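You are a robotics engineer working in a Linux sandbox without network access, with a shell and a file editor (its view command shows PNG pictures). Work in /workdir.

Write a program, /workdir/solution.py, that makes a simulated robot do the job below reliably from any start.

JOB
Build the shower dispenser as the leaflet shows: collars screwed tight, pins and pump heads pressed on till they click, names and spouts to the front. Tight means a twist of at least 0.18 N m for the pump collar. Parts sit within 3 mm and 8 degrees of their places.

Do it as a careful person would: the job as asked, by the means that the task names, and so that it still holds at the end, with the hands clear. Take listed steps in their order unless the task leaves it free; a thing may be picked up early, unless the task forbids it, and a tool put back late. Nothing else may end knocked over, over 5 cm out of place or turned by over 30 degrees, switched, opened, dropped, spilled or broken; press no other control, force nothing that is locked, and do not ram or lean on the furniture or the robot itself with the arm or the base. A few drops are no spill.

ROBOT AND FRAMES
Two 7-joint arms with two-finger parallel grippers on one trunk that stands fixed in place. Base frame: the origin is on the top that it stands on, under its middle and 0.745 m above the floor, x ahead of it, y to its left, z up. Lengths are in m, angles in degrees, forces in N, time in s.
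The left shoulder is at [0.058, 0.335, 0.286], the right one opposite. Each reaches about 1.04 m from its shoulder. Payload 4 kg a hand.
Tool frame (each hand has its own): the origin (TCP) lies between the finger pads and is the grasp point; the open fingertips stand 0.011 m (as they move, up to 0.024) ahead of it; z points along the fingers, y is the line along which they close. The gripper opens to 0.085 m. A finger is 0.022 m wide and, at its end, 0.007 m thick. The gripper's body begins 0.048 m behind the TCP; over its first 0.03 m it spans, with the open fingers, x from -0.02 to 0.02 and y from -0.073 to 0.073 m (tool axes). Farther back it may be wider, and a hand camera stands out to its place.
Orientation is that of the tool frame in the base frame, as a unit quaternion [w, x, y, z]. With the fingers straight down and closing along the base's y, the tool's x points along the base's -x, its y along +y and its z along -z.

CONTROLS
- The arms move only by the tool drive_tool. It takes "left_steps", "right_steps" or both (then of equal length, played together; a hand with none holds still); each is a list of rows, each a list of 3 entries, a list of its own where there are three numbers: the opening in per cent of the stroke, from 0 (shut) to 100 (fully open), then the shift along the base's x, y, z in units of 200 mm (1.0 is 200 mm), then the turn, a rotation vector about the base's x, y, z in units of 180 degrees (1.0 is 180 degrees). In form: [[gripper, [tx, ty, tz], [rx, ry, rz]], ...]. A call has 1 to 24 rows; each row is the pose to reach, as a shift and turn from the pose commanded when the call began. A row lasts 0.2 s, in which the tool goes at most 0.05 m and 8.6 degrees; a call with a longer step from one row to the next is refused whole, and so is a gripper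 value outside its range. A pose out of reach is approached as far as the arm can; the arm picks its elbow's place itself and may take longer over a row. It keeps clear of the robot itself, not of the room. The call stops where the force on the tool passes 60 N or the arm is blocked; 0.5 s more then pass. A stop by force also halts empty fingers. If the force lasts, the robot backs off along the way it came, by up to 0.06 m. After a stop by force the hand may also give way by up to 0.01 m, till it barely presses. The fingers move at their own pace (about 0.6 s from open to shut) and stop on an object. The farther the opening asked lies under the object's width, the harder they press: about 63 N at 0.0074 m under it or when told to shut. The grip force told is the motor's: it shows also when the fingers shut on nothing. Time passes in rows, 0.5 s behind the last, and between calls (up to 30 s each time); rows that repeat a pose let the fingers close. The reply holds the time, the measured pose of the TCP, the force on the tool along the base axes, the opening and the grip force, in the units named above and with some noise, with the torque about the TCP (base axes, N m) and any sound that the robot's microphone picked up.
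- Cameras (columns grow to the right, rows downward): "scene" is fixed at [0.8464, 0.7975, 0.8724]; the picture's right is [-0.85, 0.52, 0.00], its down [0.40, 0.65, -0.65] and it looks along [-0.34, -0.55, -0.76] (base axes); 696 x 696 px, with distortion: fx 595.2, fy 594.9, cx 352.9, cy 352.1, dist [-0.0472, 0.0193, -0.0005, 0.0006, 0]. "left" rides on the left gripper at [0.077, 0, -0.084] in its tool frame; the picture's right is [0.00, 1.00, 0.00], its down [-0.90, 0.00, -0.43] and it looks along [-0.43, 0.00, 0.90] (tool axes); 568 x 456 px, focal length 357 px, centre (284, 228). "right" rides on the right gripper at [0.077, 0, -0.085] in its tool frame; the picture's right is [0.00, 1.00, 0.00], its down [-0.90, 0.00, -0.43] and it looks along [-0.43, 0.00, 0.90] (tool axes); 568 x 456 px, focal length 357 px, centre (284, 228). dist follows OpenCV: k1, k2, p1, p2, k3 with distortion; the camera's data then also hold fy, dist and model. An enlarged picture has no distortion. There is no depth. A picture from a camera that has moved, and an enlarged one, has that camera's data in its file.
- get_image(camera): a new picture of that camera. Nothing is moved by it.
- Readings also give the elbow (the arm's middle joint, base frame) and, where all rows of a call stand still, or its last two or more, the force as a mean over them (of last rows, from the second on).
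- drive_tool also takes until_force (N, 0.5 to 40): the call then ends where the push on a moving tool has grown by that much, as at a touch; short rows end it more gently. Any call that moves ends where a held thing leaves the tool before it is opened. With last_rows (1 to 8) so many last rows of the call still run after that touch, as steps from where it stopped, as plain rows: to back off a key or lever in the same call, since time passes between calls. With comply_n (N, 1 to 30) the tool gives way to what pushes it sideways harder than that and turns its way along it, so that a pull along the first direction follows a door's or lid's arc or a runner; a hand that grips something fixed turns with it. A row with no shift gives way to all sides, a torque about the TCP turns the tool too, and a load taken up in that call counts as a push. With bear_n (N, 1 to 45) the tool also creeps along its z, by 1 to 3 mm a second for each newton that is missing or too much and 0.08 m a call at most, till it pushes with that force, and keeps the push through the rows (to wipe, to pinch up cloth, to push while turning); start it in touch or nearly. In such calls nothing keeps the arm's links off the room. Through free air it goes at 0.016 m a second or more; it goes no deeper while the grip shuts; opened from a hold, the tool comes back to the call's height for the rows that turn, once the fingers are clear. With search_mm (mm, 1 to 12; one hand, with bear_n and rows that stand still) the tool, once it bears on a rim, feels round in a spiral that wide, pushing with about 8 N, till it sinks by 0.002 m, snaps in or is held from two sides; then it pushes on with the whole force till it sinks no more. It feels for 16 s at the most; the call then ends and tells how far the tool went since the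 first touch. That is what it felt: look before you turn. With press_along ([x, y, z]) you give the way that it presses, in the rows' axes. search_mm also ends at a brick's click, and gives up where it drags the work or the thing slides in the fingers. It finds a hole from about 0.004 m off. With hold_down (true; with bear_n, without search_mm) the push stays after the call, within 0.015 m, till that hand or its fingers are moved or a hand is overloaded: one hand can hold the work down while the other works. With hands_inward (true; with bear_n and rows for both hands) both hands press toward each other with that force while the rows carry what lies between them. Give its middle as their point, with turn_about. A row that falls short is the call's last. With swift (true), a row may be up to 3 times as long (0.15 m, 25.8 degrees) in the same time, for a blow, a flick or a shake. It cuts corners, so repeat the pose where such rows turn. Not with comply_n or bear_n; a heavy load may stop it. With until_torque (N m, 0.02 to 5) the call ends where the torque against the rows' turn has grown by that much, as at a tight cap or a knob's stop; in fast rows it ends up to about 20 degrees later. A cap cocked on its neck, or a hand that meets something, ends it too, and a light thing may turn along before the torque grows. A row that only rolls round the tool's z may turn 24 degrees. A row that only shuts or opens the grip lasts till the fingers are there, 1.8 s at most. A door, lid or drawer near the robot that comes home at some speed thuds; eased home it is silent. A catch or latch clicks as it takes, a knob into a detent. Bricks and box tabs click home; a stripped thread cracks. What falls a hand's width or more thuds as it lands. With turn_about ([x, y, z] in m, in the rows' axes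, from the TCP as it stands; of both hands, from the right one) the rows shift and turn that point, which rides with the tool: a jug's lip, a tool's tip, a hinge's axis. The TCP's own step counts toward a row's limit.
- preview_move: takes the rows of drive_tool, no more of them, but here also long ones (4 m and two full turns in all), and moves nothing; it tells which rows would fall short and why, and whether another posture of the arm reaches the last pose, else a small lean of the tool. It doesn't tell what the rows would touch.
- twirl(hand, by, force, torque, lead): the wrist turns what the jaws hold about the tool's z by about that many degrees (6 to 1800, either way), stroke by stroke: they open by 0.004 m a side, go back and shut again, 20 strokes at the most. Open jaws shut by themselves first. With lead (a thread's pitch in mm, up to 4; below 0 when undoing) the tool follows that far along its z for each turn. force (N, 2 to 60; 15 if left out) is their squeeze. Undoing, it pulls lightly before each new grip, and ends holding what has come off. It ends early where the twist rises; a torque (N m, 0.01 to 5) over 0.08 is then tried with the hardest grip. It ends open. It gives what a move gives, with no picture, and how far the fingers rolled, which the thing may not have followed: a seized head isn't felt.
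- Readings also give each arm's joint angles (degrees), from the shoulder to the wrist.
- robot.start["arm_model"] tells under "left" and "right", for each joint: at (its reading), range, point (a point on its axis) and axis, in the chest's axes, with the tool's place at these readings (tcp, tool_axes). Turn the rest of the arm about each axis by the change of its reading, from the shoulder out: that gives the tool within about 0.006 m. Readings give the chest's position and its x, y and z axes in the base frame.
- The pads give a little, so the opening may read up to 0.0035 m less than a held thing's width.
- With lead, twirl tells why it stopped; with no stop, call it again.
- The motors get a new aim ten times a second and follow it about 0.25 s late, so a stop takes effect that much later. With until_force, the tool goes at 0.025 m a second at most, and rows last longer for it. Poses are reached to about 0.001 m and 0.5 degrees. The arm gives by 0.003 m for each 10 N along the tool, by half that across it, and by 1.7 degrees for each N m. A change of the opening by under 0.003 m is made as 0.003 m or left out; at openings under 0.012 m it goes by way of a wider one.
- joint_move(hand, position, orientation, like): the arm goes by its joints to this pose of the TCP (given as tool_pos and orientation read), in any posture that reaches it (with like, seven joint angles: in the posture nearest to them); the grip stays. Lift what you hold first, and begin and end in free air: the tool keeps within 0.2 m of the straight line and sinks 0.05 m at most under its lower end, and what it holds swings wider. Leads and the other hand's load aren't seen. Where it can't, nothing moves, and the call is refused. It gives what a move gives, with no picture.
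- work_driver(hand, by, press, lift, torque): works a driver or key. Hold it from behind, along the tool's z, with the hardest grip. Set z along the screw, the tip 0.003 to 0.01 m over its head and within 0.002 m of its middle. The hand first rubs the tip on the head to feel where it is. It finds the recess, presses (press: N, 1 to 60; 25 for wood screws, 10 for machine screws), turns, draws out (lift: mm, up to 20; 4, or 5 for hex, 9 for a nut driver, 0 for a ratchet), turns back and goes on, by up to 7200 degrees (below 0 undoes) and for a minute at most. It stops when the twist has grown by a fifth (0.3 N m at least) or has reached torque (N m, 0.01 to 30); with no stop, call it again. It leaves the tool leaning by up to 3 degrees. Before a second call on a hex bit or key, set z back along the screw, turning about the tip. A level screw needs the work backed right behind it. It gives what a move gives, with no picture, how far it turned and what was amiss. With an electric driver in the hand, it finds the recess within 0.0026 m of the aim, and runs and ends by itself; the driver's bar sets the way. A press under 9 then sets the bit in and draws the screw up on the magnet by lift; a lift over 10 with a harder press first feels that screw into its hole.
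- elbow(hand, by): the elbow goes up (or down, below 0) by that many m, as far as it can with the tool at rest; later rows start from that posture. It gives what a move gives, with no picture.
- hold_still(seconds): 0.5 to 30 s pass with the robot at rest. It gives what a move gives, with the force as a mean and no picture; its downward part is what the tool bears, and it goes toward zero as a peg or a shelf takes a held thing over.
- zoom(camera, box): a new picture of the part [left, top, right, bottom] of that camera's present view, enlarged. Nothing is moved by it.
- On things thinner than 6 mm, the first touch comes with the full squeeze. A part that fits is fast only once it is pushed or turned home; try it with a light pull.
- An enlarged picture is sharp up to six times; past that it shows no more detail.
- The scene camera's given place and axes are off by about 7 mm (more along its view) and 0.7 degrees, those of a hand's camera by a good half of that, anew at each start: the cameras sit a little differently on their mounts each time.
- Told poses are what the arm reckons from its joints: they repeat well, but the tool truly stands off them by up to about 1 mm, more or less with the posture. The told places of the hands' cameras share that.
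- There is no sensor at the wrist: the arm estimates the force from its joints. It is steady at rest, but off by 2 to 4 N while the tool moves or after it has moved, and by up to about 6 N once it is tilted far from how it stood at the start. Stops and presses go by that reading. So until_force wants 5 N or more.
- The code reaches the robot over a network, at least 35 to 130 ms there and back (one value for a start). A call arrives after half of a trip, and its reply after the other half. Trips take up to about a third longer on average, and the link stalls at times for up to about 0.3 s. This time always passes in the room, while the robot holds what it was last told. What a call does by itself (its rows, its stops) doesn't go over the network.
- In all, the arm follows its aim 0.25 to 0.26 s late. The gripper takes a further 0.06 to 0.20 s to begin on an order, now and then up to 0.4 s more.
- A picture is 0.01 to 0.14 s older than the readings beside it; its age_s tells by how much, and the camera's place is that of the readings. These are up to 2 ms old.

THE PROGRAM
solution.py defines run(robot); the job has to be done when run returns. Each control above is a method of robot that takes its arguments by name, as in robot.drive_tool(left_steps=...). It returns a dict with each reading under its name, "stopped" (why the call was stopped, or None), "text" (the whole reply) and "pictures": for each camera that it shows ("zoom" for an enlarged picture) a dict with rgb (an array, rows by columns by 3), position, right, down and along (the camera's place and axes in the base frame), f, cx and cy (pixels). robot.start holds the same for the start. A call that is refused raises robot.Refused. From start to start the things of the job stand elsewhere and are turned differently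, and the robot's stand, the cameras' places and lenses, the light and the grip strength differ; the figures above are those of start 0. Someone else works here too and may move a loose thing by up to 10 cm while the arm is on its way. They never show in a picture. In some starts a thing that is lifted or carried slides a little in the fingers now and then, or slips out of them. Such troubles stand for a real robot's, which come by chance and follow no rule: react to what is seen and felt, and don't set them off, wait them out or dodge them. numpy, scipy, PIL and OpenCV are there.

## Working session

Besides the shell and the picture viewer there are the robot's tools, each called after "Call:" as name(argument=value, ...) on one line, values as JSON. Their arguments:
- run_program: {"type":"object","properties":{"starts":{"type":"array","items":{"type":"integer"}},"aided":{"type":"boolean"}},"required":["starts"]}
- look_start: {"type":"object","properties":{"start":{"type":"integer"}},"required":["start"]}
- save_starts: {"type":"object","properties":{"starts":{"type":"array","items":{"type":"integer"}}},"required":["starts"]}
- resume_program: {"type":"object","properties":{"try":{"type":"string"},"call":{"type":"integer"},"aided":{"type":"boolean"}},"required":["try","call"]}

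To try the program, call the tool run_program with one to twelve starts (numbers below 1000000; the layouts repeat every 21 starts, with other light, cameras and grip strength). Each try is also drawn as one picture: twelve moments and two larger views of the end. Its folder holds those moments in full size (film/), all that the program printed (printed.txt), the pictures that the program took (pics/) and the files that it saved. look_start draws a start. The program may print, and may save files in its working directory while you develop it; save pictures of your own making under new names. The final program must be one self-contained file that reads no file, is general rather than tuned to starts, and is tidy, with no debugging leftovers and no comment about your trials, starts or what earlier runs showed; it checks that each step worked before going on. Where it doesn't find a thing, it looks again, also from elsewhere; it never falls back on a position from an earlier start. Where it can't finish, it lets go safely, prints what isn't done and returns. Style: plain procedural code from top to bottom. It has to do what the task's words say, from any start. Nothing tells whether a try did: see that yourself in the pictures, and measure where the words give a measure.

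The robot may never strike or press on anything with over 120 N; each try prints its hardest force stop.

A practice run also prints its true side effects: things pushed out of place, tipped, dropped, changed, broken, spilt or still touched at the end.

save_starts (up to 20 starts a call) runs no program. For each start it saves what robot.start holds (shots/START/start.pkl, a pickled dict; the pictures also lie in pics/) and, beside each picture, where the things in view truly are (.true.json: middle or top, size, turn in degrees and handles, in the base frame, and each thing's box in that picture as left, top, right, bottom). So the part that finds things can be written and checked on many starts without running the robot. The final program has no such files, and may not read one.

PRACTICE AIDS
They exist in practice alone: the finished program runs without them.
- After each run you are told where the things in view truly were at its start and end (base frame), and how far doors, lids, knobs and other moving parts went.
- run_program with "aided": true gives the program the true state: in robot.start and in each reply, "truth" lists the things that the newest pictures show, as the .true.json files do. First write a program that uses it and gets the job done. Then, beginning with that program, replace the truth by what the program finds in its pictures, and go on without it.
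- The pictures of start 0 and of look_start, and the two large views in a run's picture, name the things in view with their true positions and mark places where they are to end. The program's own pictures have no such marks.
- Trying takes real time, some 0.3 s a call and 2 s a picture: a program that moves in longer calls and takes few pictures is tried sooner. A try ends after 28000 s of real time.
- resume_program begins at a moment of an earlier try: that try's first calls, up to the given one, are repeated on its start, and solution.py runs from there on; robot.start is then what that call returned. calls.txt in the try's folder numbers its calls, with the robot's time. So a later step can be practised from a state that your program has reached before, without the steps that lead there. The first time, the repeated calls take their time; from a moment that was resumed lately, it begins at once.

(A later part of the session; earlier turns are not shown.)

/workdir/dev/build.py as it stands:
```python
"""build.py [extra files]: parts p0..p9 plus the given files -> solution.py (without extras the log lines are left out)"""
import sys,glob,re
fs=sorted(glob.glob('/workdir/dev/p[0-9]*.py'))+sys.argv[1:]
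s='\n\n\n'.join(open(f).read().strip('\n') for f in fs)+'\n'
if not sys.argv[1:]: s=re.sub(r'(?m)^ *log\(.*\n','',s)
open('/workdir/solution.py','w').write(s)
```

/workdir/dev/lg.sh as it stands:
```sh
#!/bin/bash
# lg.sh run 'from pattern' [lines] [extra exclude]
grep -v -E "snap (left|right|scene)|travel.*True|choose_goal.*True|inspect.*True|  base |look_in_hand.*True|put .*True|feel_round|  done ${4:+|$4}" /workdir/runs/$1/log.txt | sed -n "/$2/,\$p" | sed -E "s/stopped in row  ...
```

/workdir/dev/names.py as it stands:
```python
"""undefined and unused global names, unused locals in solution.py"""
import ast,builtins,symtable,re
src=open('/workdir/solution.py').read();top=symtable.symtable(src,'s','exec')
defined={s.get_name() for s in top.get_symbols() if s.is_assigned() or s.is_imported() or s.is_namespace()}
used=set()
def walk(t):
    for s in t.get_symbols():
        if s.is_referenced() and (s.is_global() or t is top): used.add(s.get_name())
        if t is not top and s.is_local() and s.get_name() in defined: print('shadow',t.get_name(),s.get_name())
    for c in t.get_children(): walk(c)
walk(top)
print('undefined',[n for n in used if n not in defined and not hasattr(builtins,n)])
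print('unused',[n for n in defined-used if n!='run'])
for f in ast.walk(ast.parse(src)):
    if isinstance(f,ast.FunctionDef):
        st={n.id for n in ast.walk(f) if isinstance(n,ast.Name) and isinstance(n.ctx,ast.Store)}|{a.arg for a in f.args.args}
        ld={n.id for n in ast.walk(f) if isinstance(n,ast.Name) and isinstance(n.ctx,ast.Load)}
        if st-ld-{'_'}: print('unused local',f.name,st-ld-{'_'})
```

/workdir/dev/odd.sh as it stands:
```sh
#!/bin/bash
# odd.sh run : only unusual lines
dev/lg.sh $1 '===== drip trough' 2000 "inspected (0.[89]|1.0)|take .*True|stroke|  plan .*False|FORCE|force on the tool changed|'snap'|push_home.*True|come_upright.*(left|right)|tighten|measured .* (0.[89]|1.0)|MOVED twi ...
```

```bash
cd /workdir && grep -B3 -A3 "blocked" runs/020_start11/log.txt | cut -c1-200 | head -20; python dev/build.py dev/x0.py && python dev/names.py
```

```text
 260  337.6   ## joint_move {'stopped': 'stopped (left hand): the force on the tool passed its limit at 60 N (the readings are from after the stop); th', 'stopped (left hand)': 'the force on the tool 
 260  337.6  travel left W[ -35.5 -246.5  148.9 -180.     0.2  118.1] -> False cpu0.0
 260  337.6  plan green bottle ('left', '4.7', 60.0, 'W[ -35.4 -246.8   78.9 -179.8   -0.  -151.9]', 'W[  0.  -62.   83.8 180.    0.   90. ]', '0.0', False) cpu0.2
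 261  342.3   ## joint_move {'stopped': 'stopped (left hand): the arm was blocked (hand on something outside); the commanded pose is now the measured o', 'stopped (left hand)': 'the arm was blocked (h
 261  342.3  travel left W[ -35.5 -246.5  148.9 -179.8   -0.  -151.9] -> False cpu0.0
 261  342.3  plan green bottle ('right', '6.8', 60.0, 'W[ -35.4 -246.8   78.9  179.8    0.    28.1]', 'W[  0.  -62.   83.8 180.    0.   90. ]', '0.0', False) cpu0.9
 263  348.0  travel left W[-568.8  226.8  418.3 -179.9    0.1  114.8] -> True cpu0.0
shadow shift x
shadow shift y
shadow shift z
shadow rod x
shadow rod y
shadow bounds s
shadow filled s
shadow hidden s
shadow shape s
shadow shape k
shadow shape i
shadow shape P
shadow skin s
shadow kind s
shadow lambda P
shadow lambda P
shadow kit z
shadow kit y
shadow fingers k
shadow fingers s
shadow pads k
shadow lambda P
shadow on_level z
shadow seen_edges P
shadow seen_edges across
shadow genexpr k
shadow edge_points across
shadow find_edges line
shadow find_edges offset
shadow genexpr k
shadow edge_rows offset
shadow scan across
shadow align yaw
shadow evidence k
shadow evidence s
shadow genexpr k
shadow about_z yaw
shadow search x
shadow search y
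shadow search across
shadow agreement k
shadow genexpr k
shadow genexpr k
shadow tool x
shadow tool y
shadow tool z
shadow postures lower
shadow postures z
shadow postures y
shadow postures s
shadow postures i
shadow genexpr s
shadow support x
shadow support y
shadow arm_points k
shadow arm_solids x
shadow arm_solids y
shadow arm_solids z
shadow hand_cloud s
shadow genexpr s
shadow distances s
shadow glide k
shadow swing x
shadow swing y
shadow swing z
shadow travel z
shadow calibrate k
shadow viewpoints yaw
shadow recognise_anyhow yaw
shadow recognise_anyhow k
shadow read_label z
shadow grasps line
shadow grasps across
shadow hand_room across
shadow way_in across
shadow release_height across
shadow goals_at yaw
shadow landing across
shadow best_leg across
shadow best_leg i
shadow best_leg z
shadow stopovers yaw
shadow step_aside x
shadow step_aside y
shadow find x
shadow find y
shadow as_it_hangs yaw
shadow come_upright yaw
shadow roll_to k
shadow _s k
shadow _s i
shadow genexpr k
shadow genexpr x
shadow genexpr x
shadow g k
shadow genexpr x
shadow command k
shadow snap k
shadow snap x
shadow _state k
shadow _state x
shadow _state i
shadow _parts i
shadow restore s
shadow restore k
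shadow restore x
shadow get_ready x
undefined []
unused ['_sys', 'feel', 'P', 'restore']
unused local _track {'w'}
```

Call:
run_program(starts=[22,23,24,28,29,31,32,35,39,41,40,27], aided=true)

```text
start 22: the program ran to its end; ended at 1612 s after 989 calls; force stops 1, the hardest at 60 N; side effects: none; picture: runs/023_start22/film.png
truly, at the start (base frame, m): refill bottle middle [0.45, -0.047, 0.064], turned 90.0 degrees; name plate middle [0.655, -0.129, 0.027], turned 90.0 degrees; dosing pump middle [0.45, 0.385, 0.078], turned 90.0 degrees; refill bottle middle [0.486, -0.249, 0.022], turned -24.0 degrees; name plate middle [0.655, 0.035, 0.027], turned 90.0 degrees; dosing pump middle [0.45, 0.467, 0.078], turned 90.0 degrees; refill bottle middle [0.45, 0.035, 0.064], turned 90.0 degrees; name plate middle [0.655, -0.047, 0.027], turned 90.0 degrees; dosing pump middle [0.45, 0.549, 0.078], turned 90.0 degrees; locking bar middle [0.64, 0.21, 0.025], turned 90.0 degrees; drip trough middle [0.518, -0.05, 0.02], turned 90.0 degrees; drip grid middle [0.592, -0.05, 0.023], turned 90.0 degrees; pump collar middle [0.515, 0.385, 0.022], turned 90.0 degrees; pump head middle [0.594, 0.385, 0.021], turned 90.0 degrees; pump collar middle [0.497, 0.464, 0.022], turned -174.0 degrees; pump head middle [0.594, 0.467, 0.021], turned 90.0 degrees
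truly, at the end (base frame, m): refill bottle middle [0.486, 0.147, 0.07], turned 90.0 degrees; name plate middle [0.516, 0.148, 0.039], turned 90.0 degrees; dosing pump middle [0.486, 0.272, 0.09], turned 62.0 degrees; refill bottle middle [0.486, 0.21, 0.07], turned 180.0 degrees; name plate middle [0.515, 0.21, 0.039], turned 90.0 degrees; dosing pump middle [0.485, 0.21, 0.09], turned 60.0 degrees; refill bottle middle [0.486, 0.272, 0.07], turned 90.0 degrees; name plate middle [0.515, 0.272, 0.039], turned 90.0 degrees; dosing pump middle [0.485, 0.147, 0.09], turned -1.0 degrees; locking bar middle [0.486, 0.209, 0.104], turned 90.0 degrees; drip trough middle [0.545, 0.21, 0.026], turned 90.0 degrees; drip grid middle [0.544, 0.209, 0.032], turned 90.0 degrees; pump collar middle [0.486, 0.147, 0.117], turned 45.0 degrees; pump head middle [0.504, 0.21, 0.153], turned 89.0 degrees; pump collar middle [0.486, 0.272, 0.117], turned 145.0 degrees; pump head middle [0.505, 0.272, 0.153], turned 90.0 degrees
The dispenser is built.

start 23: the program ran to its end; ended at 1681 s after 1052 calls; force stops 0; side effects: none; picture: runs/023_start23/film.png
truly, at the start (base frame, m): refill bottle middle [0.214, -0.069, 0.064], turned 45.0 degrees; name plate middle [0.301, -0.272, 0.027], turned 45.0 degrees; dosing pump middle [0.52, 0.237, 0.078], turned 45.0 degrees; refill bottle middle [0.107, -0.228, 0.022], turned 156.0 degrees; name plate middle [0.417, -0.156, 0.027], turned 45.0 degrees; dosing pump middle [0.578, 0.295, 0.078], turned 45.0 degrees; refill bottle middle [0.353, 0.118, 0.064], turned 52.0 degrees; name plate middle [0.359, -0.214, 0.027], turned 45.0 degrees; dosing pump middle [0.636, 0.353, 0.078], turned 45.0 degrees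; locking bar middle [0.53, -0.021, 0.025], turned 45.0 degrees; drip trough middle [0.26, -0.119, 0.02], turned 45.0 degrees; drip grid middle [0.313, -0.171, 0.023], turned 45.0 degrees; pump collar middle [0.566, 0.191, 0.022], turned 45.0 degrees; pump head middle [0.621, 0.135, 0.021], turned 45.0 degrees; pump collar middle [0.641, 0.242, 0.022], turned 129.0 degrees; pump head middle [0.679, 0.193, 0.021], turned 45.0 degrees
truly, at the end (base frame, m): refill bottle middle [0.377, 0.045, 0.07], turned 44.0 degrees; name plate middle [0.398, 0.024, 0.039], turned 45.0 degrees; dosing pump middle [0.422, 0.089, 0.09], turned 9.0 degrees; refill bottle middle [0.422, 0.089, 0.07], turned 135.0 degrees; name plate middle [0.442, 0.068, 0.039], turned 45.0 degrees; dosing pump middle [0.377, 0.045, 0.09], turned 20.0 degrees; refill bottle middle [0.465, 0.133, 0.07], turned 135.0 degrees; name plate middle [0.486, 0.112, 0.039], turned 45.0 degrees; dosing pump middle [0.466, 0.133, 0.09], turned 46.0 degrees; locking bar middle [0.422, 0.089, 0.104], turned 45.0 degrees; drip trough middle [0.465, 0.047, 0.026], turned 45.0 degrees; drip grid middle [0.465, 0.048, 0.032], turned 45.0 degrees; pump collar middle [0.422, 0.089, 0.117], turned -2.0 degrees; pump head middle [0.435, 0.076, 0.153], turned 45.0 degrees; pump collar middle [0.465, 0.133, 0.117], turned 119.0 degrees; pump head middle [0.479, 0.12, 0.153], turned 44.0 degrees
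The dispenser is built.

start 24: the program ran to its end; ended at 1233 s after 849 calls; force stops 0; side effects: none; picture: runs/023_start24/film.png
truly, at the start (base frame, m): refill bottle middle [0.45, -0.047, 0.064], turned 90.0 degrees; name plate middle [0.655, -0.129, 0.027], turned 90.0 degrees; dosing pump middle [0.45, 0.385, 0.078], turned 90.0 degrees; refill bottle middle [0.501, -0.254, 0.022], turned -61.0 degrees; name plate middle [0.655, 0.035, 0.027], turned 90.0 degrees; dosing pump middle [0.45, 0.467, 0.078], turned 90.0 degrees; refill bottle middle [0.45, 0.035, 0.064], turned 90.0 degrees; name plate middle [0.655, -0.047, 0.027], turned 90.0 degrees; dosing pump middle [0.45, 0.549, 0.078], turned 90.0 degrees; locking bar middle [0.64, 0.21, 0.025], turned 90.0 degrees; drip trough middle [0.512, -0.032, 0.02], turned 90.0 degrees; drip grid middle [0.588, -0.07, 0.023], turned 101.0 degrees; pump collar middle [0.498, 0.402, 0.022], turned -164.0 degrees; pump head middle [0.587, 0.39, 0.021], turned -93.0 degrees; pump collar middle [0.515, 0.467, 0.022], turned 90.0 degrees; pump head middle [0.594, 0.467, 0.021], turned 90.0 degrees
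truly, at the end (base frame, m): refill bottle middle [0.485, 0.148, 0.07], turned 90.0 degrees; name plate middle [0.515, 0.148, 0.039], turned 90.0 degrees; dosing pump middle [0.485, 0.272, 0.09], turned 60.0 degrees; refill bottle middle [0.485, 0.209, 0.07], turned 0.0 degrees; name plate middle [0.515, 0.21, 0.039], turned 89.0 degrees; dosing pump middle [0.485, 0.209, 0.09], turned 60.0 degrees; refill bottle middle [0.485, 0.272, 0.07], turned -180.0 degrees; name plate middle [0.515, 0.272, 0.039], turned 89.0 degrees; dosing pump middle [0.485, 0.148, 0.09], turned 64.0 degrees; locking bar middle [0.485, 0.21, 0.104], turned 90.0 degrees; drip trough middle [0.546, 0.21, 0.026], turned 90.0 degrees; drip grid middle [0.545, 0.21, 0.032], turned 90.0 degrees; pump collar middle [0.485, 0.272, 0.117], turned 154.0 degrees; pump head middle [0.504, 0.209, 0.153], turned 90.0 degrees; pump collar middle [0.485, 0.209, 0.117], turned 17.0 degrees; pump head middle [0.503, 0.272, 0.153], turned 90.0 degrees
The dispenser is built.

start 28: the program ran to its end; ended at 1512 s after 985 calls; force stops 0; side effects: none; picture: runs/023_start28/film.png
truly, at the start (base frame, m): refill bottle middle [0.5, -0.105, 0.064], turned 2.0 degrees; name plate middle [0.655, -0.129, 0.027], turned 90.0 degrees; dosing pump middle [0.45, 0.385, 0.078], turned 90.0 degrees; refill bottle middle [0.437, -0.106, 0.064], turned 1.0 degrees; name plate middle [0.655, 0.035, 0.027], turned 90.0 degrees; dosing pump middle [0.45, 0.467, 0.078], turned 90.0 degrees; refill bottle middle [0.504, 0.025, 0.064], turned 148.0 degrees; name plate middle [0.655, -0.047, 0.027], turned 90.0 degrees; dosing pump middle [0.45, 0.549, 0.078], turned 90.0 degrees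; locking bar middle [0.64, 0.21, 0.025], turned 90.0 degrees; drip trough middle [0.548, -0.177, 0.02], turned 2.0 degrees; drip grid middle [0.592, -0.05, 0.023], turned 90.0 degrees; pump collar middle [0.515, 0.385, 0.022], turned 90.0 degrees; pump head middle [0.594, 0.385, 0.021], turned 90.0 degrees; pump collar middle [0.517, 0.458, 0.022], turned -69.0 degrees; pump head middle [0.594, 0.467, 0.021], turned 90.0 degrees
truly, at the end (base frame, m): refill bottle middle [0.485, 0.148, 0.07], turned 90.0 degrees; name plate middle [0.515, 0.148, 0.039], turned 90.0 degrees; dosing pump middle [0.486, 0.21, 0.09], turned 63.0 degrees; refill bottle middle [0.485, 0.21, 0.07], turned 0.0 degrees; name plate middle [0.516, 0.211, 0.039], turned 90.0 degrees; dosing pump middle [0.486, 0.148, 0.09], turned 29.0 degrees; refill bottle middle [0.485, 0.273, 0.07], turned -180.0 degrees; name plate middle [0.515, 0.272, 0.039], turned 90.0 degrees; dosing pump middle [0.485, 0.273, 0.09], turned 56.0 degrees; locking bar middle [0.486, 0.21, 0.104], turned 90.0 degrees; drip trough middle [0.545, 0.21, 0.026], turned -90.0 degrees; drip grid middle [0.546, 0.21, 0.032], turned 90.0 degrees; pump collar middle [0.485, 0.21, 0.117], turned 47.0 degrees; pump head middle [0.504, 0.21, 0.153], turned 90.0 degrees; pump collar middle [0.485, 0.273, 0.117], turned -109.0 degrees; pump head middle [0.504, 0.147, 0.153], turned 89.0 degrees
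The dispenser is built.

start 29: the program ran to its end; ended at 1444 s after 995 calls; force stops 0; side effects: none; picture: runs/023_start29/film.png
truly, at the start (base frame, m): refill bottle middle [0.093, -0.225, 0.022], turned 48.0 degrees; name plate middle [0.301, -0.272, 0.027], turned 45.0 degrees; dosing pump middle [0.52, 0.237, 0.078], turned 45.0 degrees; refill bottle middle [0.095, -0.126, 0.064], turned 46.0 degrees; name plate middle [0.417, -0.156, 0.027], turned 45.0 degrees; dosing pump middle [0.578, 0.295, 0.078], turned 45.0 degrees; refill bottle middle [0.272, -0.011, 0.064], turned 45.0 degrees; name plate middle [0.359, -0.214, 0.027], turned 45.0 degrees; dosing pump middle [0.636, 0.353, 0.078], turned 45.0 degrees; locking bar middle [0.53, -0.021, 0.025], turned 45.0 degrees; drip trough middle [0.26, -0.119, 0.02], turned 45.0 degrees; drip grid middle [0.313, -0.171, 0.023], turned 45.0 degrees; pump collar middle [0.566, 0.191, 0.022], turned 45.0 degrees; pump head middle [0.61, 0.139, 0.021], turned 122.0 degrees; pump collar middle [0.624, 0.249, 0.022], turned 45.0 degrees; pump head middle [0.679, 0.193, 0.021], turned 45.0 degrees
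truly, at the end (base frame, m): refill bottle middle [0.378, 0.045, 0.07], turned 45.0 degrees; name plate middle [0.399, 0.023, 0.039], turned 45.0 degrees; dosing pump middle [0.423, 0.089, 0.09], turned 13.0 degrees; refill bottle middle [0.422, 0.089, 0.07], turned 45.0 degrees; name plate middle [0.443, 0.067, 0.039], turned 45.0 degrees; dosing pump middle [0.378, 0.044, 0.09], turned 7.0 degrees; refill bottle middle [0.465, 0.132, 0.07], turned 45.0 degrees; name plate middle [0.486, 0.111, 0.039], turned 45.0 degrees; dosing pump middle [0.466, 0.132, 0.09], turned 31.0 degrees; locking bar middle [0.422, 0.088, 0.104], turned 45.0 degrees; drip trough middle [0.465, 0.046, 0.026], turned 45.0 degrees; drip grid middle [0.465, 0.046, 0.032], turned 45.0 degrees; pump collar middle [0.422, 0.089, 0.117], turned 151.0 degrees; pump head middle [0.479, 0.119, 0.153], turned 44.0 degrees; pump collar middle [0.378, 0.045, 0.117], turned 6.0 degrees; pump head middle [0.391, 0.031, 0.153], turned 44.0 degrees
The dispenser is built.

start 31: the program ran to its end; ended at 1232 s after 801 calls; force stops 0; side effects: none; picture: runs/023_start31/film.png
truly, at the start (base frame, m): refill bottle middle [0.211, -0.045, 0.064], turned -4.0 degrees; name plate middle [0.301, -0.272, 0.027], turned 45.0 degrees; dosing pump middle [0.52, 0.237, 0.078], turned 45.0 degrees; refill bottle middle [0.156, -0.127, 0.064], turned 45.0 degrees; name plate middle [0.417, -0.156, 0.027], turned 45.0 degrees; dosing pump middle [0.578, 0.295, 0.078], turned 45.0 degrees; refill bottle middle [0.272, -0.011, 0.064], turned 45.0 degrees; name plate middle [0.359, -0.214, 0.027], turned 45.0 degrees; dosing pump middle [0.636, 0.353, 0.078], turned 45.0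 degrees; locking bar middle [0.53, -0.021, 0.025], turned 45.0 degrees; drip trough middle [0.26, -0.119, 0.02], turned 45.0 degrees; drip grid middle [0.313, -0.171, 0.023], turned 45.0 degrees; pump collar middle [0.566, 0.191, 0.022], turned 45.0 degrees; pump head middle [0.621, 0.135, 0.021], turned 45.0 degrees; pump collar middle [0.624, 0.249, 0.022], turned 45.0 degrees; pump head middle [0.679, 0.193, 0.021], turned 45.0 degrees
truly, at the end (base frame, m): refill bottle middle [0.377, 0.044, 0.07], turned 45.0 degrees; name plate middle [0.398, 0.023, 0.039], turned 45.0 degrees; dosing pump middle [0.422, 0.088, 0.09], turned 17.0 degrees; refill bottle middle [0.421, 0.089, 0.07], turned 45.0 degrees; name plate middle [0.442, 0.067, 0.039], turned 45.0 degrees; dosing pump middle [0.377, 0.045, 0.09], turned -2.0 degrees; refill bottle middle [0.465, 0.132, 0.07], turned 45.0 degrees; name plate middle [0.486, 0.11, 0.039], turned 45.0 degrees; dosing pump middle [0.465, 0.132, 0.09], turned 23.0 degrees; locking bar middle [0.421, 0.088, 0.104], turned 45.0 degrees; drip trough middle [0.464, 0.045, 0.026], turned 45.0 degrees; drip grid middle [0.464, 0.045, 0.032], turned 45.0 degrees; pump collar middle [0.421, 0.089, 0.117], turned -3.0 degrees; pump head middle [0.39, 0.031, 0.153], turned 44.0 degrees; pump collar middle [0.377, 0.044, 0.117], turned -24.0 degrees; pump head middle [0.478, 0.119, 0.153], turned 45.0 degrees
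The dispenser is built.

start 32: the program ran to its end; ended at 1346 s after 940 calls; force stops 0; side effects: none; picture: runs/023_start32/film.png
truly, at the start (base frame, m): refill bottle middle [0.18, -0.075, 0.064], turned 57.0 degrees; name plate middle [0.301, -0.272, 0.027], turned 45.0 degrees; dosing pump middle [0.52, 0.237, 0.078], turned 45.0 degrees; refill bottle middle [0.125, -0.131, 0.064], turned 65.0 degrees; name plate middle [0.417, -0.156, 0.027], turned 45.0 degrees; dosing pump middle [0.578, 0.295, 0.078], turned 45.0 degrees; refill bottle middle [0.266, 0.006, 0.064], turned -160.0 degrees; name plate middle [0.359, -0.214, 0.027], turned 45.0 degrees; dosing pump middle [0.636, 0.353, 0.078], turned 45.0 degrees; locking bar middle [0.53, -0.021, 0.025], turned 45.0 degrees; drip trough middle [0.26, -0.119, 0.02], turned 45.0 degrees; drip grid middle [0.313, -0.171, 0.023], turned 45.0 degrees; pump collar middle [0.566, 0.191, 0.022], turned 45.0 degrees; pump head middle [0.621, 0.135, 0.021], turned 45.0 degrees; pump collar middle [0.624, 0.249, 0.022], turned 45.0 degrees; pump head middle [0.679, 0.193, 0.021], turned 45.0 degrees
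truly, at the end (base frame, m): refill bottle middle [0.377, 0.044, 0.07], turned 135.0 degrees; name plate middle [0.399, 0.022, 0.039], turned 45.0 degrees; dosing pump middle [0.378, 0.044, 0.09], turned 15.0 degrees; refill bottle middle [0.421, 0.089, 0.07], turned 135.0 degrees; name plate middle [0.443, 0.067, 0.039], turned 45.0 degrees; dosing pump middle [0.465, 0.132, 0.09], turned 3.0 degrees; refill bottle middle [0.465, 0.132, 0.07], turned -135.0 degrees; name plate middle [0.487, 0.11, 0.039], turned 45.0 degrees; dosing pump middle [0.422, 0.089, 0.09], turned 48.0 degrees; locking bar middle [0.422, 0.088, 0.104], turned 45.0 degrees; drip trough middle [0.465, 0.046, 0.026], turned 45.0 degrees; drip grid middle [0.466, 0.045, 0.032], turned 45.0 degrees; pump collar middle [0.377, 0.044, 0.117], turned 3.0 degrees; pump head middle [0.478, 0.118, 0.152], turned 43.0 degrees; pump collar middle [0.421, 0.089, 0.117], turned 75.0 degrees; pump head middle [0.435, 0.075, 0.153], turned 44.0 degrees
The dispenser is built.

start 35: the program ran to its end; ended at 1307 s after 838 calls; force stops 0; side effects: none; picture: runs/023_start35/film.png
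truly, at the start (base frame, m): refill bottle middle [0.487, -0.253, 0.022], turned -13.0 degrees; name plate middle [0.655, -0.129, 0.027], turned 90.0 degrees; dosing pump middle [0.45, 0.385, 0.078], turned 90.0 degrees; refill bottle middle [0.329, -0.157, 0.022], turned -97.0 degrees; name plate middle [0.655, 0.035, 0.027], turned 90.0 degrees; dosing pump middle [0.45, 0.467, 0.078], turned 90.0 degrees; refill bottle middle [0.421, 0.046, 0.064], turned -143.0 degrees; name plate middle [0.655, -0.047, 0.027], turned 90.0 degrees; dosing pump middle [0.45, 0.549, 0.078], turned 90.0 degrees; locking bar middle [0.64, 0.21, 0.025], turned 90.0 degrees; drip trough middle [0.518, -0.05, 0.02], turned 90.0 degrees; drip grid middle [0.592, -0.05, 0.023], turned 90.0 degrees; pump collar middle [0.502, 0.404, 0.022], turned 154.0 degrees; pump head middle [0.594, 0.385, 0.021], turned 90.0 degrees; pump collar middle [0.515, 0.467, 0.022], turned 90.0 degrees; pump head middle [0.594, 0.467, 0.021], turned 90.0 degrees
truly, at the end (base frame, m): refill bottle middle [0.485, 0.147, 0.07], turned 179.0 degrees; name plate middle [0.516, 0.147, 0.039], turned 90.0 degrees; dosing pump middle [0.486, 0.272, 0.09], turned 97.0 degrees; refill bottle middle [0.485, 0.21, 0.07], turned 0.0 degrees; name plate middle [0.515, 0.21, 0.039], turned 90.0 degrees; dosing pump middle [0.486, 0.147, 0.09], turned 84.0 degrees; refill bottle middle [0.486, 0.272, 0.07], turned -90.0 degrees; name plate middle [0.515, 0.271, 0.039], turned 90.0 degrees; dosing pump middle [0.485, 0.211, 0.09], turned 90.0 degrees; locking bar middle [0.486, 0.21, 0.104], turned 90.0 degrees; drip trough middle [0.546, 0.21, 0.026], turned 90.0 degrees; drip grid middle [0.546, 0.21, 0.032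], turned 90.0 degrees; pump collar middle [0.485, 0.21, 0.117], turned 108.0 degrees; pump head middle [0.505, 0.272, 0.153], turned 89.0 degrees; pump collar middle [0.486, 0.273, 0.117], turned 50.0 degrees; pump head middle [0.504, 0.211, 0.153], turned 89.0 degrees
The dispenser is built.

start 39: the program ran to its end; ended at 1447 s after 901 calls; force stops 0; side effects: none; picture: runs/023_start39/film.png
truly, at the start (base frame, m): refill bottle middle [0.44, -0.122, 0.064], turned -81.0 degrees; name plate middle [0.655, -0.129, 0.027], turned 90.0 degrees; dosing pump middle [0.45, 0.385, 0.078], turned 90.0 degrees; refill bottle middle [0.613, -0.251, 0.022], turned -142.0 degrees; name plate middle [0.655, 0.035, 0.027], turned 90.0 degrees; dosing pump middle [0.45, 0.467, 0.078], turned 90.0 degrees; refill bottle middle [0.416, 0.155, 0.064], turned 166.0 degrees; name plate middle [0.655, -0.047, 0.027], turned 90.0 degrees; dosing pump middle [0.45, 0.549, 0.078], turned 90.0 degrees; locking bar middle [0.64, 0.21, 0.025], turned 90.0 degrees; drip trough middle [0.518, -0.05, 0.02], turned 90.0 degrees; drip grid middle [0.592, -0.05, 0.023], turned 90.0 degrees; pump collar middle [0.495, 0.392, 0.022], turned -96.0 degrees; pump head middle [0.61, 0.392, 0.021], turned 78.0 degrees; pump collar middle [0.515, 0.467, 0.022], turned 90.0 degrees; pump head middle [0.594, 0.467, 0.021], turned 90.0 degrees
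truly, at the end (base frame, m): refill bottle middle [0.484, 0.148, 0.07], turned -1.0 degrees; name plate middle [0.515, 0.148, 0.039], turned 90.0 degrees; dosing pump middle [0.486, 0.21, 0.09], turned 54.0 degrees; refill bottle middle [0.485, 0.21, 0.07], turned -1.0 degrees; name plate middle [0.516, 0.21, 0.039], turned 90.0 degrees; dosing pump middle [0.484, 0.148, 0.09], turned 31.0 degrees; refill bottle middle [0.485, 0.273, 0.07], turned -90.0 degrees; name plate middle [0.516, 0.273, 0.039], turned 90.0 degrees; dosing pump middle [0.486, 0.273, 0.09], turned 55.0 degrees; locking bar middle [0.486, 0.211, 0.104], turned 90.0 degrees; drip trough middle [0.546, 0.211, 0.026], turned 90.0 degrees; drip grid middle [0.546, 0.21, 0.032], turned 90.0 degrees; pump collar middle [0.484, 0.148, 0.117], turned -172.0 degrees; pump head middle [0.505, 0.273, 0.152], turned 89.0 degrees; pump collar middle [0.485, 0.273, 0.117], turned 79.0 degrees; pump head middle [0.504, 0.21, 0.153], turned 89.0 degrees
The dispenser is built.

start 41: the program ran to its end; ended at 1217 s after 815 calls; force stops 0; side effects: none; picture: runs/023_start41/film.png
truly, at the start (base frame, m): refill bottle middle [0.194, -0.079, 0.064], turned -145.0 degrees; name plate middle [0.301, -0.272, 0.027], turned 45.0 degrees; dosing pump middle [0.52, 0.237, 0.078], turned 45.0 degrees; refill bottle middle [0.004, -0.101, 0.022], turned -116.0 degrees; name plate middle [0.417, -0.156, 0.027], turned 45.0 degrees; dosing pump middle [0.578, 0.295, 0.078], turned 45.0 degrees; refill bottle middle [0.272, -0.011, 0.064], turned 45.0 degrees; name plate middle [0.359, -0.214, 0.027], turned 45.0 degrees; dosing pump middle [0.636, 0.353, 0.078], turned 45.0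 degrees; locking bar middle [0.53, -0.021, 0.025], turned 45.0 degrees; drip trough middle [0.26, -0.119, 0.02], turned 45.0 degrees; drip grid middle [0.313, -0.171, 0.023], turned 45.0 degrees; pump collar middle [0.572, 0.179, 0.022], turned -4.0 degrees; pump head middle [0.621, 0.135, 0.021], turned 45.0 degrees; pump collar middle [0.624, 0.249, 0.022], turned 45.0 degrees; pump head middle [0.661, 0.21, 0.021], turned 138.0 degrees
truly, at the end (base frame, m): refill bottle middle [0.377, 0.046, 0.07], turned -135.0 degrees; name plate middle [0.398, 0.024, 0.039], turned 45.0 degrees; dosing pump middle [0.421, 0.089, 0.09], turned 49.0 degrees; refill bottle middle [0.422, 0.089, 0.07], turned -135.0 degrees; name plate middle [0.442, 0.067, 0.039], turned 45.0 degrees; dosing pump middle [0.376, 0.046, 0.09], turned 44.0 degrees; refill bottle middle [0.465, 0.133, 0.07], turned 45.0 degrees; name plate middle [0.486, 0.111, 0.039], turned 45.0 degrees; dosing pump middle [0.465, 0.133, 0.09], turned 48.0 degrees; locking bar middle [0.422, 0.089, 0.104], turned 45.0 degrees; drip trough middle [0.464, 0.047, 0.026], turned 45.0 degrees; drip grid middle [0.464, 0.046, 0.032], turned 45.0 degrees; pump collar middle [0.422, 0.089, 0.117], turned -14.0 degrees; pump head middle [0.434, 0.076, 0.153], turned 44.0 degrees; pump collar middle [0.465, 0.133, 0.117], turned 41.0 degrees; pump head middle [0.478, 0.119, 0.153], turned 45.0 degrees
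The dispenser is built.

start 40: the program ran to its end; ended at 1474 s after 942 calls; force stops 0; side effects: none; picture: runs/023_start40/film.png
truly, at the start (base frame, m): refill bottle middle [0.221, -0.055, 0.064], turned -30.0 degrees; name plate middle [0.301, -0.272, 0.027], turned 45.0 degrees; dosing pump middle [0.52, 0.237, 0.078], turned 45.0 degrees; refill bottle middle [0.127, -0.112, 0.064], turned 134.0 degrees; name plate middle [0.417, -0.156, 0.027], turned 45.0 degrees; dosing pump middle [0.578, 0.295, 0.078], turned 45.0 degrees; refill bottle middle [0.272, -0.011, 0.064], turned 45.0 degrees; name plate middle [0.359, -0.214, 0.027], turned 45.0 degrees; dosing pump middle [0.636, 0.353, 0.078], turned 45.0 degrees; locking bar middle [0.53, -0.021, 0.025], turned 45.0 degrees; drip trough middle [0.26, -0.119, 0.02], turned 45.0 degrees; drip grid middle [0.313, -0.171, 0.023], turned 45.0 degrees; pump collar middle [0.566, 0.191, 0.022], turned 45.0 degrees; pump head middle [0.621, 0.135, 0.021], turned 45.0 degrees; pump collar middle [0.616, 0.26, 0.022], turned 57.0 degrees; pump head middle [0.679, 0.193, 0.021], turned 45.0 degrees
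truly, at the end (base frame, m): refill bottle middle [0.378, 0.045, 0.07], turned -45.0 degrees; name plate middle [0.399, 0.024, 0.039], turned 45.0 degrees; dosing pump middle [0.378, 0.044, 0.09], turned -13.0 degrees; refill bottle middle [0.422, 0.089, 0.07], turned 135.0 degrees; name plate middle [0.443, 0.068, 0.039], turned 45.0 degrees; dosing pump middle [0.466, 0.132, 0.09], turned 17.0 degrees; refill bottle middle [0.465, 0.133, 0.07], turned 45.0 degrees; name plate middle [0.487, 0.112, 0.039], turned 45.0 degrees; dosing pump middle [0.422, 0.088, 0.09], turned -5.0 degrees; locking bar middle [0.422, 0.088, 0.104], turned 45.0 degrees; drip trough middle [0.464, 0.045, 0.026], turned 45.0 degrees; drip grid middle [0.463, 0.045, 0.032], turned 45.0 degrees; pump collar middle [0.422, 0.089, 0.117], turned 29.0 degrees; pump head middle [0.435, 0.075, 0.153], turned 45.0 degrees; pump collar middle [0.378, 0.045, 0.117], turned -18.0 degrees; pump head middle [0.391, 0.031, 0.153], turned 45.0 degrees
The dispenser is built.

start 27: the program ran to its end; ended at 1248 s after 839 calls; force stops 0; side effects: none; picture: runs/023_start27/film.png
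truly, at the start (base frame, m): refill bottle middle [0.208, -0.047, 0.064], turned 17.0 degrees; name plate middle [0.301, -0.272, 0.027], turned 45.0 degrees; dosing pump middle [0.52, 0.237, 0.078], turned 45.0 degrees; refill bottle middle [0.075, -0.214, 0.022], turned 66.0 degrees; name plate middle [0.417, -0.156, 0.027], turned 45.0 degrees; dosing pump middle [0.578, 0.295, 0.078], turned 45.0 degrees; refill bottle middle [0.26, 0.018, 0.064], turned 88.0 degrees; name plate middle [0.359, -0.214, 0.027], turned 45.0 degrees; dosing pump middle [0.636, 0.353, 0.078], turned 45.0 degrees; locking bar middle [0.53, -0.021, 0.025], turned 45.0 degrees; drip trough middle [0.26, -0.119, 0.02], turned 45.0 degrees; drip grid middle [0.313, -0.171, 0.023], turned 45.0 degrees; pump collar middle [0.566, 0.191, 0.022], turned 45.0 degrees; pump head middle [0.623, 0.154, 0.021], turned -170.0 degrees; pump collar middle [0.624, 0.249, 0.022], turned 45.0 degrees; pump head middle [0.679, 0.193, 0.021], turned 45.0 degrees
truly, at the end (base frame, m): refill bottle middle [0.377, 0.045, 0.07], turned 45.0 degrees; name plate middle [0.399, 0.024, 0.039], turned 45.0 degrees; dosing pump middle [0.466, 0.133, 0.09], turned 46.0 degrees; refill bottle middle [0.422, 0.089, 0.07], turned 45.0 degrees; name plate middle [0.442, 0.067, 0.039], turned 45.0 degrees; dosing pump middle [0.376, 0.046, 0.09], turned 3.0 degrees; refill bottle middle [0.465, 0.133, 0.07], turned 135.0 degrees; name plate middle [0.486, 0.111, 0.039], turned 45.0 degrees; dosing pump middle [0.422, 0.089, 0.09], turned 47.0 degrees; locking bar middle [0.422, 0.089, 0.104], turned 45.0 degrees; drip trough middle [0.463, 0.047, 0.026], turned 45.0 degrees; drip grid middle [0.463, 0.047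, 0.032], turned 45.0 degrees; pump collar middle [0.422, 0.089, 0.117], turned 32.0 degrees; pump head middle [0.479, 0.12, 0.153], turned 45.0 degrees; pump collar middle [0.465, 0.133, 0.117], turned 34.0 degrees; pump head middle [0.435, 0.076, 0.153], turned 45.0 degrees
The dispenser is built.
```

```bash
cd /workdir; grep -h "END cpu" runs/023*/log.txt | tr '\n' ';'; echo; grep -n "60 N\|REFUSED\|blocked\|held thing left" runs/023*/log.txt | cut -c1-170
```

```text
 987 1611.0  END cpu 248.735920798;1050 1680.0  END cpu 210.991630692; 847 1231.5  END cpu 135.897146981; 837 1246.9  END cpu 112.430712723; 983 1511.0  END cpu 260.829669548; 993 1443.0  END cpu 171.948169684; 799 1230.3  END cpu 154.952579925; 938 1344.5  END cpu 179.949334932; 836 1305.7  END cpu 128.013329492; 899 1445.2  END cpu 225.751920142; 940 1472.3  END cpu 258.523935024; 813 1215.7  END cpu 129.874592202;
runs/023_start22/log.txt:323: 222  411.8    ## drive_tool {'stopped': 'stopped in row 2 (right hand): the force on the tool passed its limit at 60 N (the readings are fro
runs/023_start23/log.txt:163: 113  170.3    ## joint_move {'stopped': 'stopped (left hand): the held thing left the tool; the commanded pose is now the measured one', 'st
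runs/023_start23/log.txt:213: 171  252.4    ## joint_move {'stopped': 'stopped (left hand): the held thing left the tool; the commanded pose is now the measured one', 'st
runs/023_start23/log.txt:286: 247  393.5    REFUSED joint_move it found no way there; nothing moved
runs/023_start23/log.txt:442: 434  652.6    ## joint_move {'stopped': 'stopped (left hand): the held thing left the tool; the commanded pose is now the measured one', 'st
runs/023_start23/log.txt:522: 523  785.7   ## drive_tool {'stopped': 'stopped in row 7 (left hand): the held thing left the tool; the commanded pose is now the measured o
runs/023_start24/log.txt:389: 396  504.7    REFUSED joint_move it found no way there; nothing moved
runs/023_start28/log.txt:600: 564  784.0    REFUSED joint_move it found no way there; nothing moved
runs/023_start28/log.txt:601: 565  784.0    REFUSED joint_move it found no way there; nothing moved
runs/023_start29/log.txt:147: 102  142.0   ## drive_tool {'stopped': 'stopped in row 1 (left hand): the held thing left the tool; the commanded pose is now the measured o
runs/023_start40/log.txt:595: 514  729.0    REFUSED joint_move it found no way there; nothing moved
runs/023_start40/log.txt:596: 515  729.0    REFUSED joint_move it found no way there; nothing moved
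```

```bash
cd /workdir && for s in 22 23 28; do echo "--- $s"; dev/odd.sh 023_start$s 45 | sed -E 's/ +/ /g' | cut -c1-130; done
```

```text
--- 22
 126 219.6 ===== drip trough
 134 233.5 MOVED drive_tool drip trough [ 30. -261. 8.] -> [ 35. -291. 8.] tilt 0 0 yaw 90.0 90.0 in tool [ 31. -8. -40.] dist 59
 136 234.6 TRUTH unknown drip trough [ 35. -291. 8.] 90.0 0 off 30
 136 234.6 last look 0.27 0.64 (0.20, 0.35)
 137 236.0 take drip trough leg -> False
 142 248.9 inspected 0.50 way0 W[ 36.5 -266.9 0.1 -0.2 0.2 0. ]
 146 252.7 examined 0.51 0.92 way-1 W[ 36.5 -289.8 16. 180. 0.2 -180. ]
 148 260.3 plan drip trough ('right', '12.8', 60.0, 'W[ 36.5 -297.4 25.5 179.8 -45. 90.2]', 'W[ 32.6 -347.8 97.6 -180. 45. -90. ]'
 158 285.2 plan drip trough ('right', '11.7', 60.0, 'W[ 35.1 -300.6 25.7 179.8 -45.1 90.1]', 'W[ 32.6 -347.8 97.6 -180. 45. -90. ]
 161 289.0 last look 0.94 0.72 (0.30, 0.04)
 183 333.9 inspected 0.61 way3 W[ 34.4 -337.4 90.3 -90. -0.1 -0.4]
 187 337.3 examined 0.58 0.86 way3 W[ 33.1 -322.9 89.9 89.8 -0. 1.5]
 203 369.6 examined 0.89 0.90 way3 W[ 32.9 -322.3 90.5 90.1 -0. 0.9]
 208 377.6 last look 0.97 0.78 (0.08, 0.38)
 222 411.8 ## drive_tool {'stopped': 'the force on the tool passed its limit at 60 N (the readings are from after the', 'the right
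 231 418.9 ===== drip grid
 244 445.3 last look 0.92 0.78 (0.19, 0.33)
 263 465.1 ===== green name plate
 276 485.5 last look 0.99 1.0 (0.47, 0.38)
 297 507.5 ===== orange name plate
 310 528.9 last look 0.99 1.0 (0.33, 0.35)
 330 549.7 ===== blue name plate
 340 564.4 last look 1.0 1.0 (0.24, 0.26)
 361 588.0 ===== green bottle
 371 599.4 last look 0.91 1.0 (0.31, 0.55)
 392 624.6 ===== orange bottle
 406 651.8 last look 0.84 1.0 (0.58, 0.14)
 428 688.0 ===== blue bottle
 441 711.3 last look 0.94 1.0 (0.26, 0.12)
 462 736.4 ===== locking bar
 472 747.7 last look 0.85 0.72 (0.63, 0.12)
 492 769.3 ===== first pin
 501 780.4 last look 0.98 1.0 (0.21, 0.20)
 527 805.8 ===== second pin
 527 805.8 plan second pin ('left', '3.4', 48.5, 'W[ 168.4 255.6 26.7 -179.6 -0. 27.6]', 'W[ 42.2 -203.9 26.4 -180. 0. -60. ]', '0
 533 824.9 plan second pin ('left', '3.3', 48.5, 'W[168.4 256.3 26.5 178.8 -0. 28.3]', 'W[ 42.2 -203.9 26.4 -180. 0. -60. ]', '0.0
 536 829.2 last look 0.83 0.84 (0.33, 0.19)
 561 867.3 examined 0.93 0.93 way1 W[ 38.4 -204.9 7.8 -170.3 89.5 39. ]
 566 875.0 last look 0.98 1.0 (0.34, 0.09)
 586 901.5 push_home left 14 -> False
 619 931.0 ===== pump green bottle
 627 940.7 last look 0.95 1.0 (0.56, 0.19)
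 648 966.7 ===== pump orange bottle
 656 977.6 last look 0.97 1.0 (0.42, 0.23)
 677 1003.7 ===== pump blue bottle
--- 23
 57 50.4 ===== drip trough
 75 117.3 last look 0.99 0.67 (0.48, 1.04)
 88 142.1 ## drive_tool {'stopped': 'SANK, 'the left tool went since the first touch': [-0.00, 0.00, -0.00]} [1.7, 0.8, -0.8] 0.00
 97 149.3 ===== drip grid
 107 161.9 last look 0.91 0.91 (0.27, 0.39)
 113 170.3 ## joint_move {'stopped': 'stopped (left hand): LEFT} [7.7, 3.7, -0.5] 0.02 0.1
 113 170.3 MOVED joint_move drip grid [ 106. -261. 74.] -> [ 108. -221. 11.] tilt 0 0 yaw 45.0 45.0 in tool [-31. -2. 63.] dist 93
 113 170.3 travel left W[ 60.5 -0.3 86.8 180. 0. 90. ] drip grid -> False
 113 170.3 put drip grid leg -> False
 118 179.5 TRUTH unknown drip grid [ 108. -221. 11.] 45.0 0 off 99
 119 179.5 find drip grid -> True cpu4.1
 129 199.2 examined 0.92 0.92 way0 W[ 108. -221.8 0.2 0.3 -0.1 -179.5]
 134 207.3 last look 0.95 0.81 (0.59, 0.03)
 155 230.8 ===== green name plate
 165 243.5 last look 0.99 1.0 (0.30, 0.15)
 171 252.4 ## joint_move {'stopped': 'stopped (left hand): LEFT} [3.7, 1.5, -2.2] 0.0 34.1
 171 252.4 MOVED joint_move name plate [ 169. -338. 100.] -> [ 87. -135. 6.] tilt 1 89 yaw 45.0 38.0 in tool [24. -4. 99.] dist 13
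 171 252.4 travel left W[ 30. -61.2 108.9 -180. 0. -90. ] green name plate -> False
 171 252.4 put green name plate leg -> False
 176 260.8 TRUTH unknown name plate [ 87. -135. 6.] 38.0 89 off 92
 177 260.8 find green name plate -> True cpu1.5
 177 260.8 plan green name plate ('left', '5.4', 46.0, 'W[ 87.5 -136.1 23.4 180. -0.3 85.3]', 'W[ 79.2 -209.8 23. -180. 0.3 -90. ]
 187 286.7 examined 0.75 0.92 way-1 W[ 71.4 -132. 6.9 95. 78.8 87.9]
 189 297.7 plan green name plate ('left', '4.4', 46.0, 'W[ 86.2 -137.6 25.6 179. 11.1 -97.2]', 'W[ 79.2 -209.8 20.6 180. -0.3 90. 
 198 314.9 examined 0.91 0.91 way-1 W[ 101. -137. 6. 90.8 -80.3 -98. ]
 200 317.1 plan green name plate ('left', '4.0', 46.0, 'W[ 85.7 -138.3 25. -179.9 9.7 -97.2]', 'W[ 79.2 -209.8 20.6 180. -0.3 90. 
 203 320.8 last look 0.99 1.0 (0.11, 0.27)
 223 356.5 TRUTH unknown name plate [ 80. -208. 2.] -180.0 90 off 96
 226 356.5 find green name plate -> True cpu1.9
 226 356.5 plan green name plate ('right', '17.5', 60.0, 'W[ 87.6 -214.5 22.4 179.7 -45.2 135.8]', 'W[ 103.4 -209.8 21.5 -179.6 45
 236 380.5 examined 0.95 0.95 way1 W[ 69.8 -197.5 1.3 -125. -89.8 -99.5]
 238 382.6 plan green name plate ('right', '16.9', 60.0, 'W[ 86. -213.5 22.5 179.7 -45.1 135.7]', 'W[ 103.4 -209.8 21.5 -179.6 45.
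 241 386.4 last look 1.0 0.77 (1.74, 0.14)
 247 393.5 REFUSED joint_move it found no way there; nothing moved
 267 423.6 examined 0.96 0.96 way0 W[ 82.1 -209.5 -1.2 -0.3 -0. 179.9]
 272 429.6 last look 0.99 1.0 (0.22, 0.58)
 293 451.4 ===== orange name plate
 299 459.0 inspected 0.78 way0 W[ 170. -175.3 0.4 -0.2 -0.2 -0.1]
 303 462.6 examined 0.80 0.80 way0 W[ 169.9 -175.8 0.4 -0.1 -0.1 -0.1]
 308 474.3 last look 0.99 1.0 (0.27, 0.33)
 328 494.9 ===== blue name plate
 338 506.6 last look 0.99 1.0 (0.32, 0.27)
 359 530.3 ===== green bottle
 372 551.0 last look 0.93 1.0 (0.76, 0.17)
 393 577.9 ===== orange bottle
--- 28
 136 227.6 ===== drip trough
 146 243.6 last look 1.0 0.70 (0.33, 0.09)
 167 270.8 ===== drip grid
 177 282.7 last look 0.95 0.96 (0.20, 0.13)
 198 304.9 ===== green name plate
 211 327.7 last look 0.99 1.0 (0.30, 0.23)
 232 350.2 ===== orange name plate
 245 371.4 last look 0.99 1.0 (0.41, 0.29)
 264 391.9 ===== blue name plate
 274 406.2 last look 0.99 1.0 (0.29, 0.30)
 295 429.8 ===== green bottle
 305 441.6 last look 0.93 0.88 (1.49, 0.47)
 326 467.6 ===== orange bottle
 336 478.7 last look 0.97 1.0 (0.65, 0.11)
 357 504.5 ===== blue bottle
 367 515.2 last look 0.99 1.0 (0.62, 0.27)
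 388 539.4 ===== locking bar
 398 550.3 last look 0.92 0.75 (0.45, 0.23)
 418 571.8 ===== first pin
 418 571.8 plan first pin ('left', '2.9', 16.0, 'W[ 171.9 240.8 26.5 -180. 0.3 -52.5]', 'W[ 17.8 -217.6 26.2 179.9 -0. -150. ]', '
 424 586.7 plan first pin ('left', '2.8', 22.0, 'W[ 169.3 238.3 26.6 -180. 0.1 -52.2]', 'W[ 17.8 -217.6 26.2 179.9 -0. -150. ]', '
 428 591.8 last look 0.96 1.0 (0.06, 0.06)
 452 623.2 examined 0.84 0.84 way1 W[ 27.4 -211.6 6.8 71.6 89.9 97.9]
 457 636.2 last look 0.85 1.0 (0.36, 0.01)
 478 662.1 push_home left 14 -> False
 511 692.6 ===== second pin
 518 706.1 plan second pin ('left', '2.8', 31.0, 'W[ 158.6 184.4 26.5 -179.9 0.2 60.9]', 'W[ 32.8 -208.8 26.8 180. 0.1 -0. ]', '0.
 525 729.7 plan second pin ('left', '2.1', 31.0, 'W[ 158.9 184.4 26.5 -179.9 0.2 60.9]', 'W[ 32.8 -208.8 26.8 180. 0.1 -0. ]', '0.
 528 733.9 last look 0.97 1.0 (0.05, 0.04)
 553 769.7 examined 0.87 0.87 way1 W[ 39. -209. 7.2 -71.6 89.8 108.8]
 558 776.9 last look 0.93 1.0 (0.11, 0.18)
 564 784.0 REFUSED joint_move it found no way there; nothing moved
 565 784.0 REFUSED joint_move it found no way there; nothing moved
 580 803.1 push_home left 14 -> False
 613 833.2 ===== pump green bottle
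 621 842.8 last look 0.98 1.0 (0.52, 0.36)
 642 869.6 ===== pump orange bottle
 650 879.3 last look 0.98 1.0 (0.50, 0.34)
 671 904.7 ===== pump blue bottle
 679 915.4 last look 0.97 1.0 (0.32, 0.24)
 700 941.3 ===== collar green bottle
 709 951.7 examined 0.81 0.83 way-1 W[ 30.7 338.8 -0.6 -1.1 1.5 82.2]
 714 966.7 last look 0.84 1.0 (0.35, 0.61)
 760 1089.6 ===== collar orange bottle
 768 1098.5 examined 0.83 0.83 way0 W[ 29.6 175.1 0.5 0. 0.1 2.6]
```

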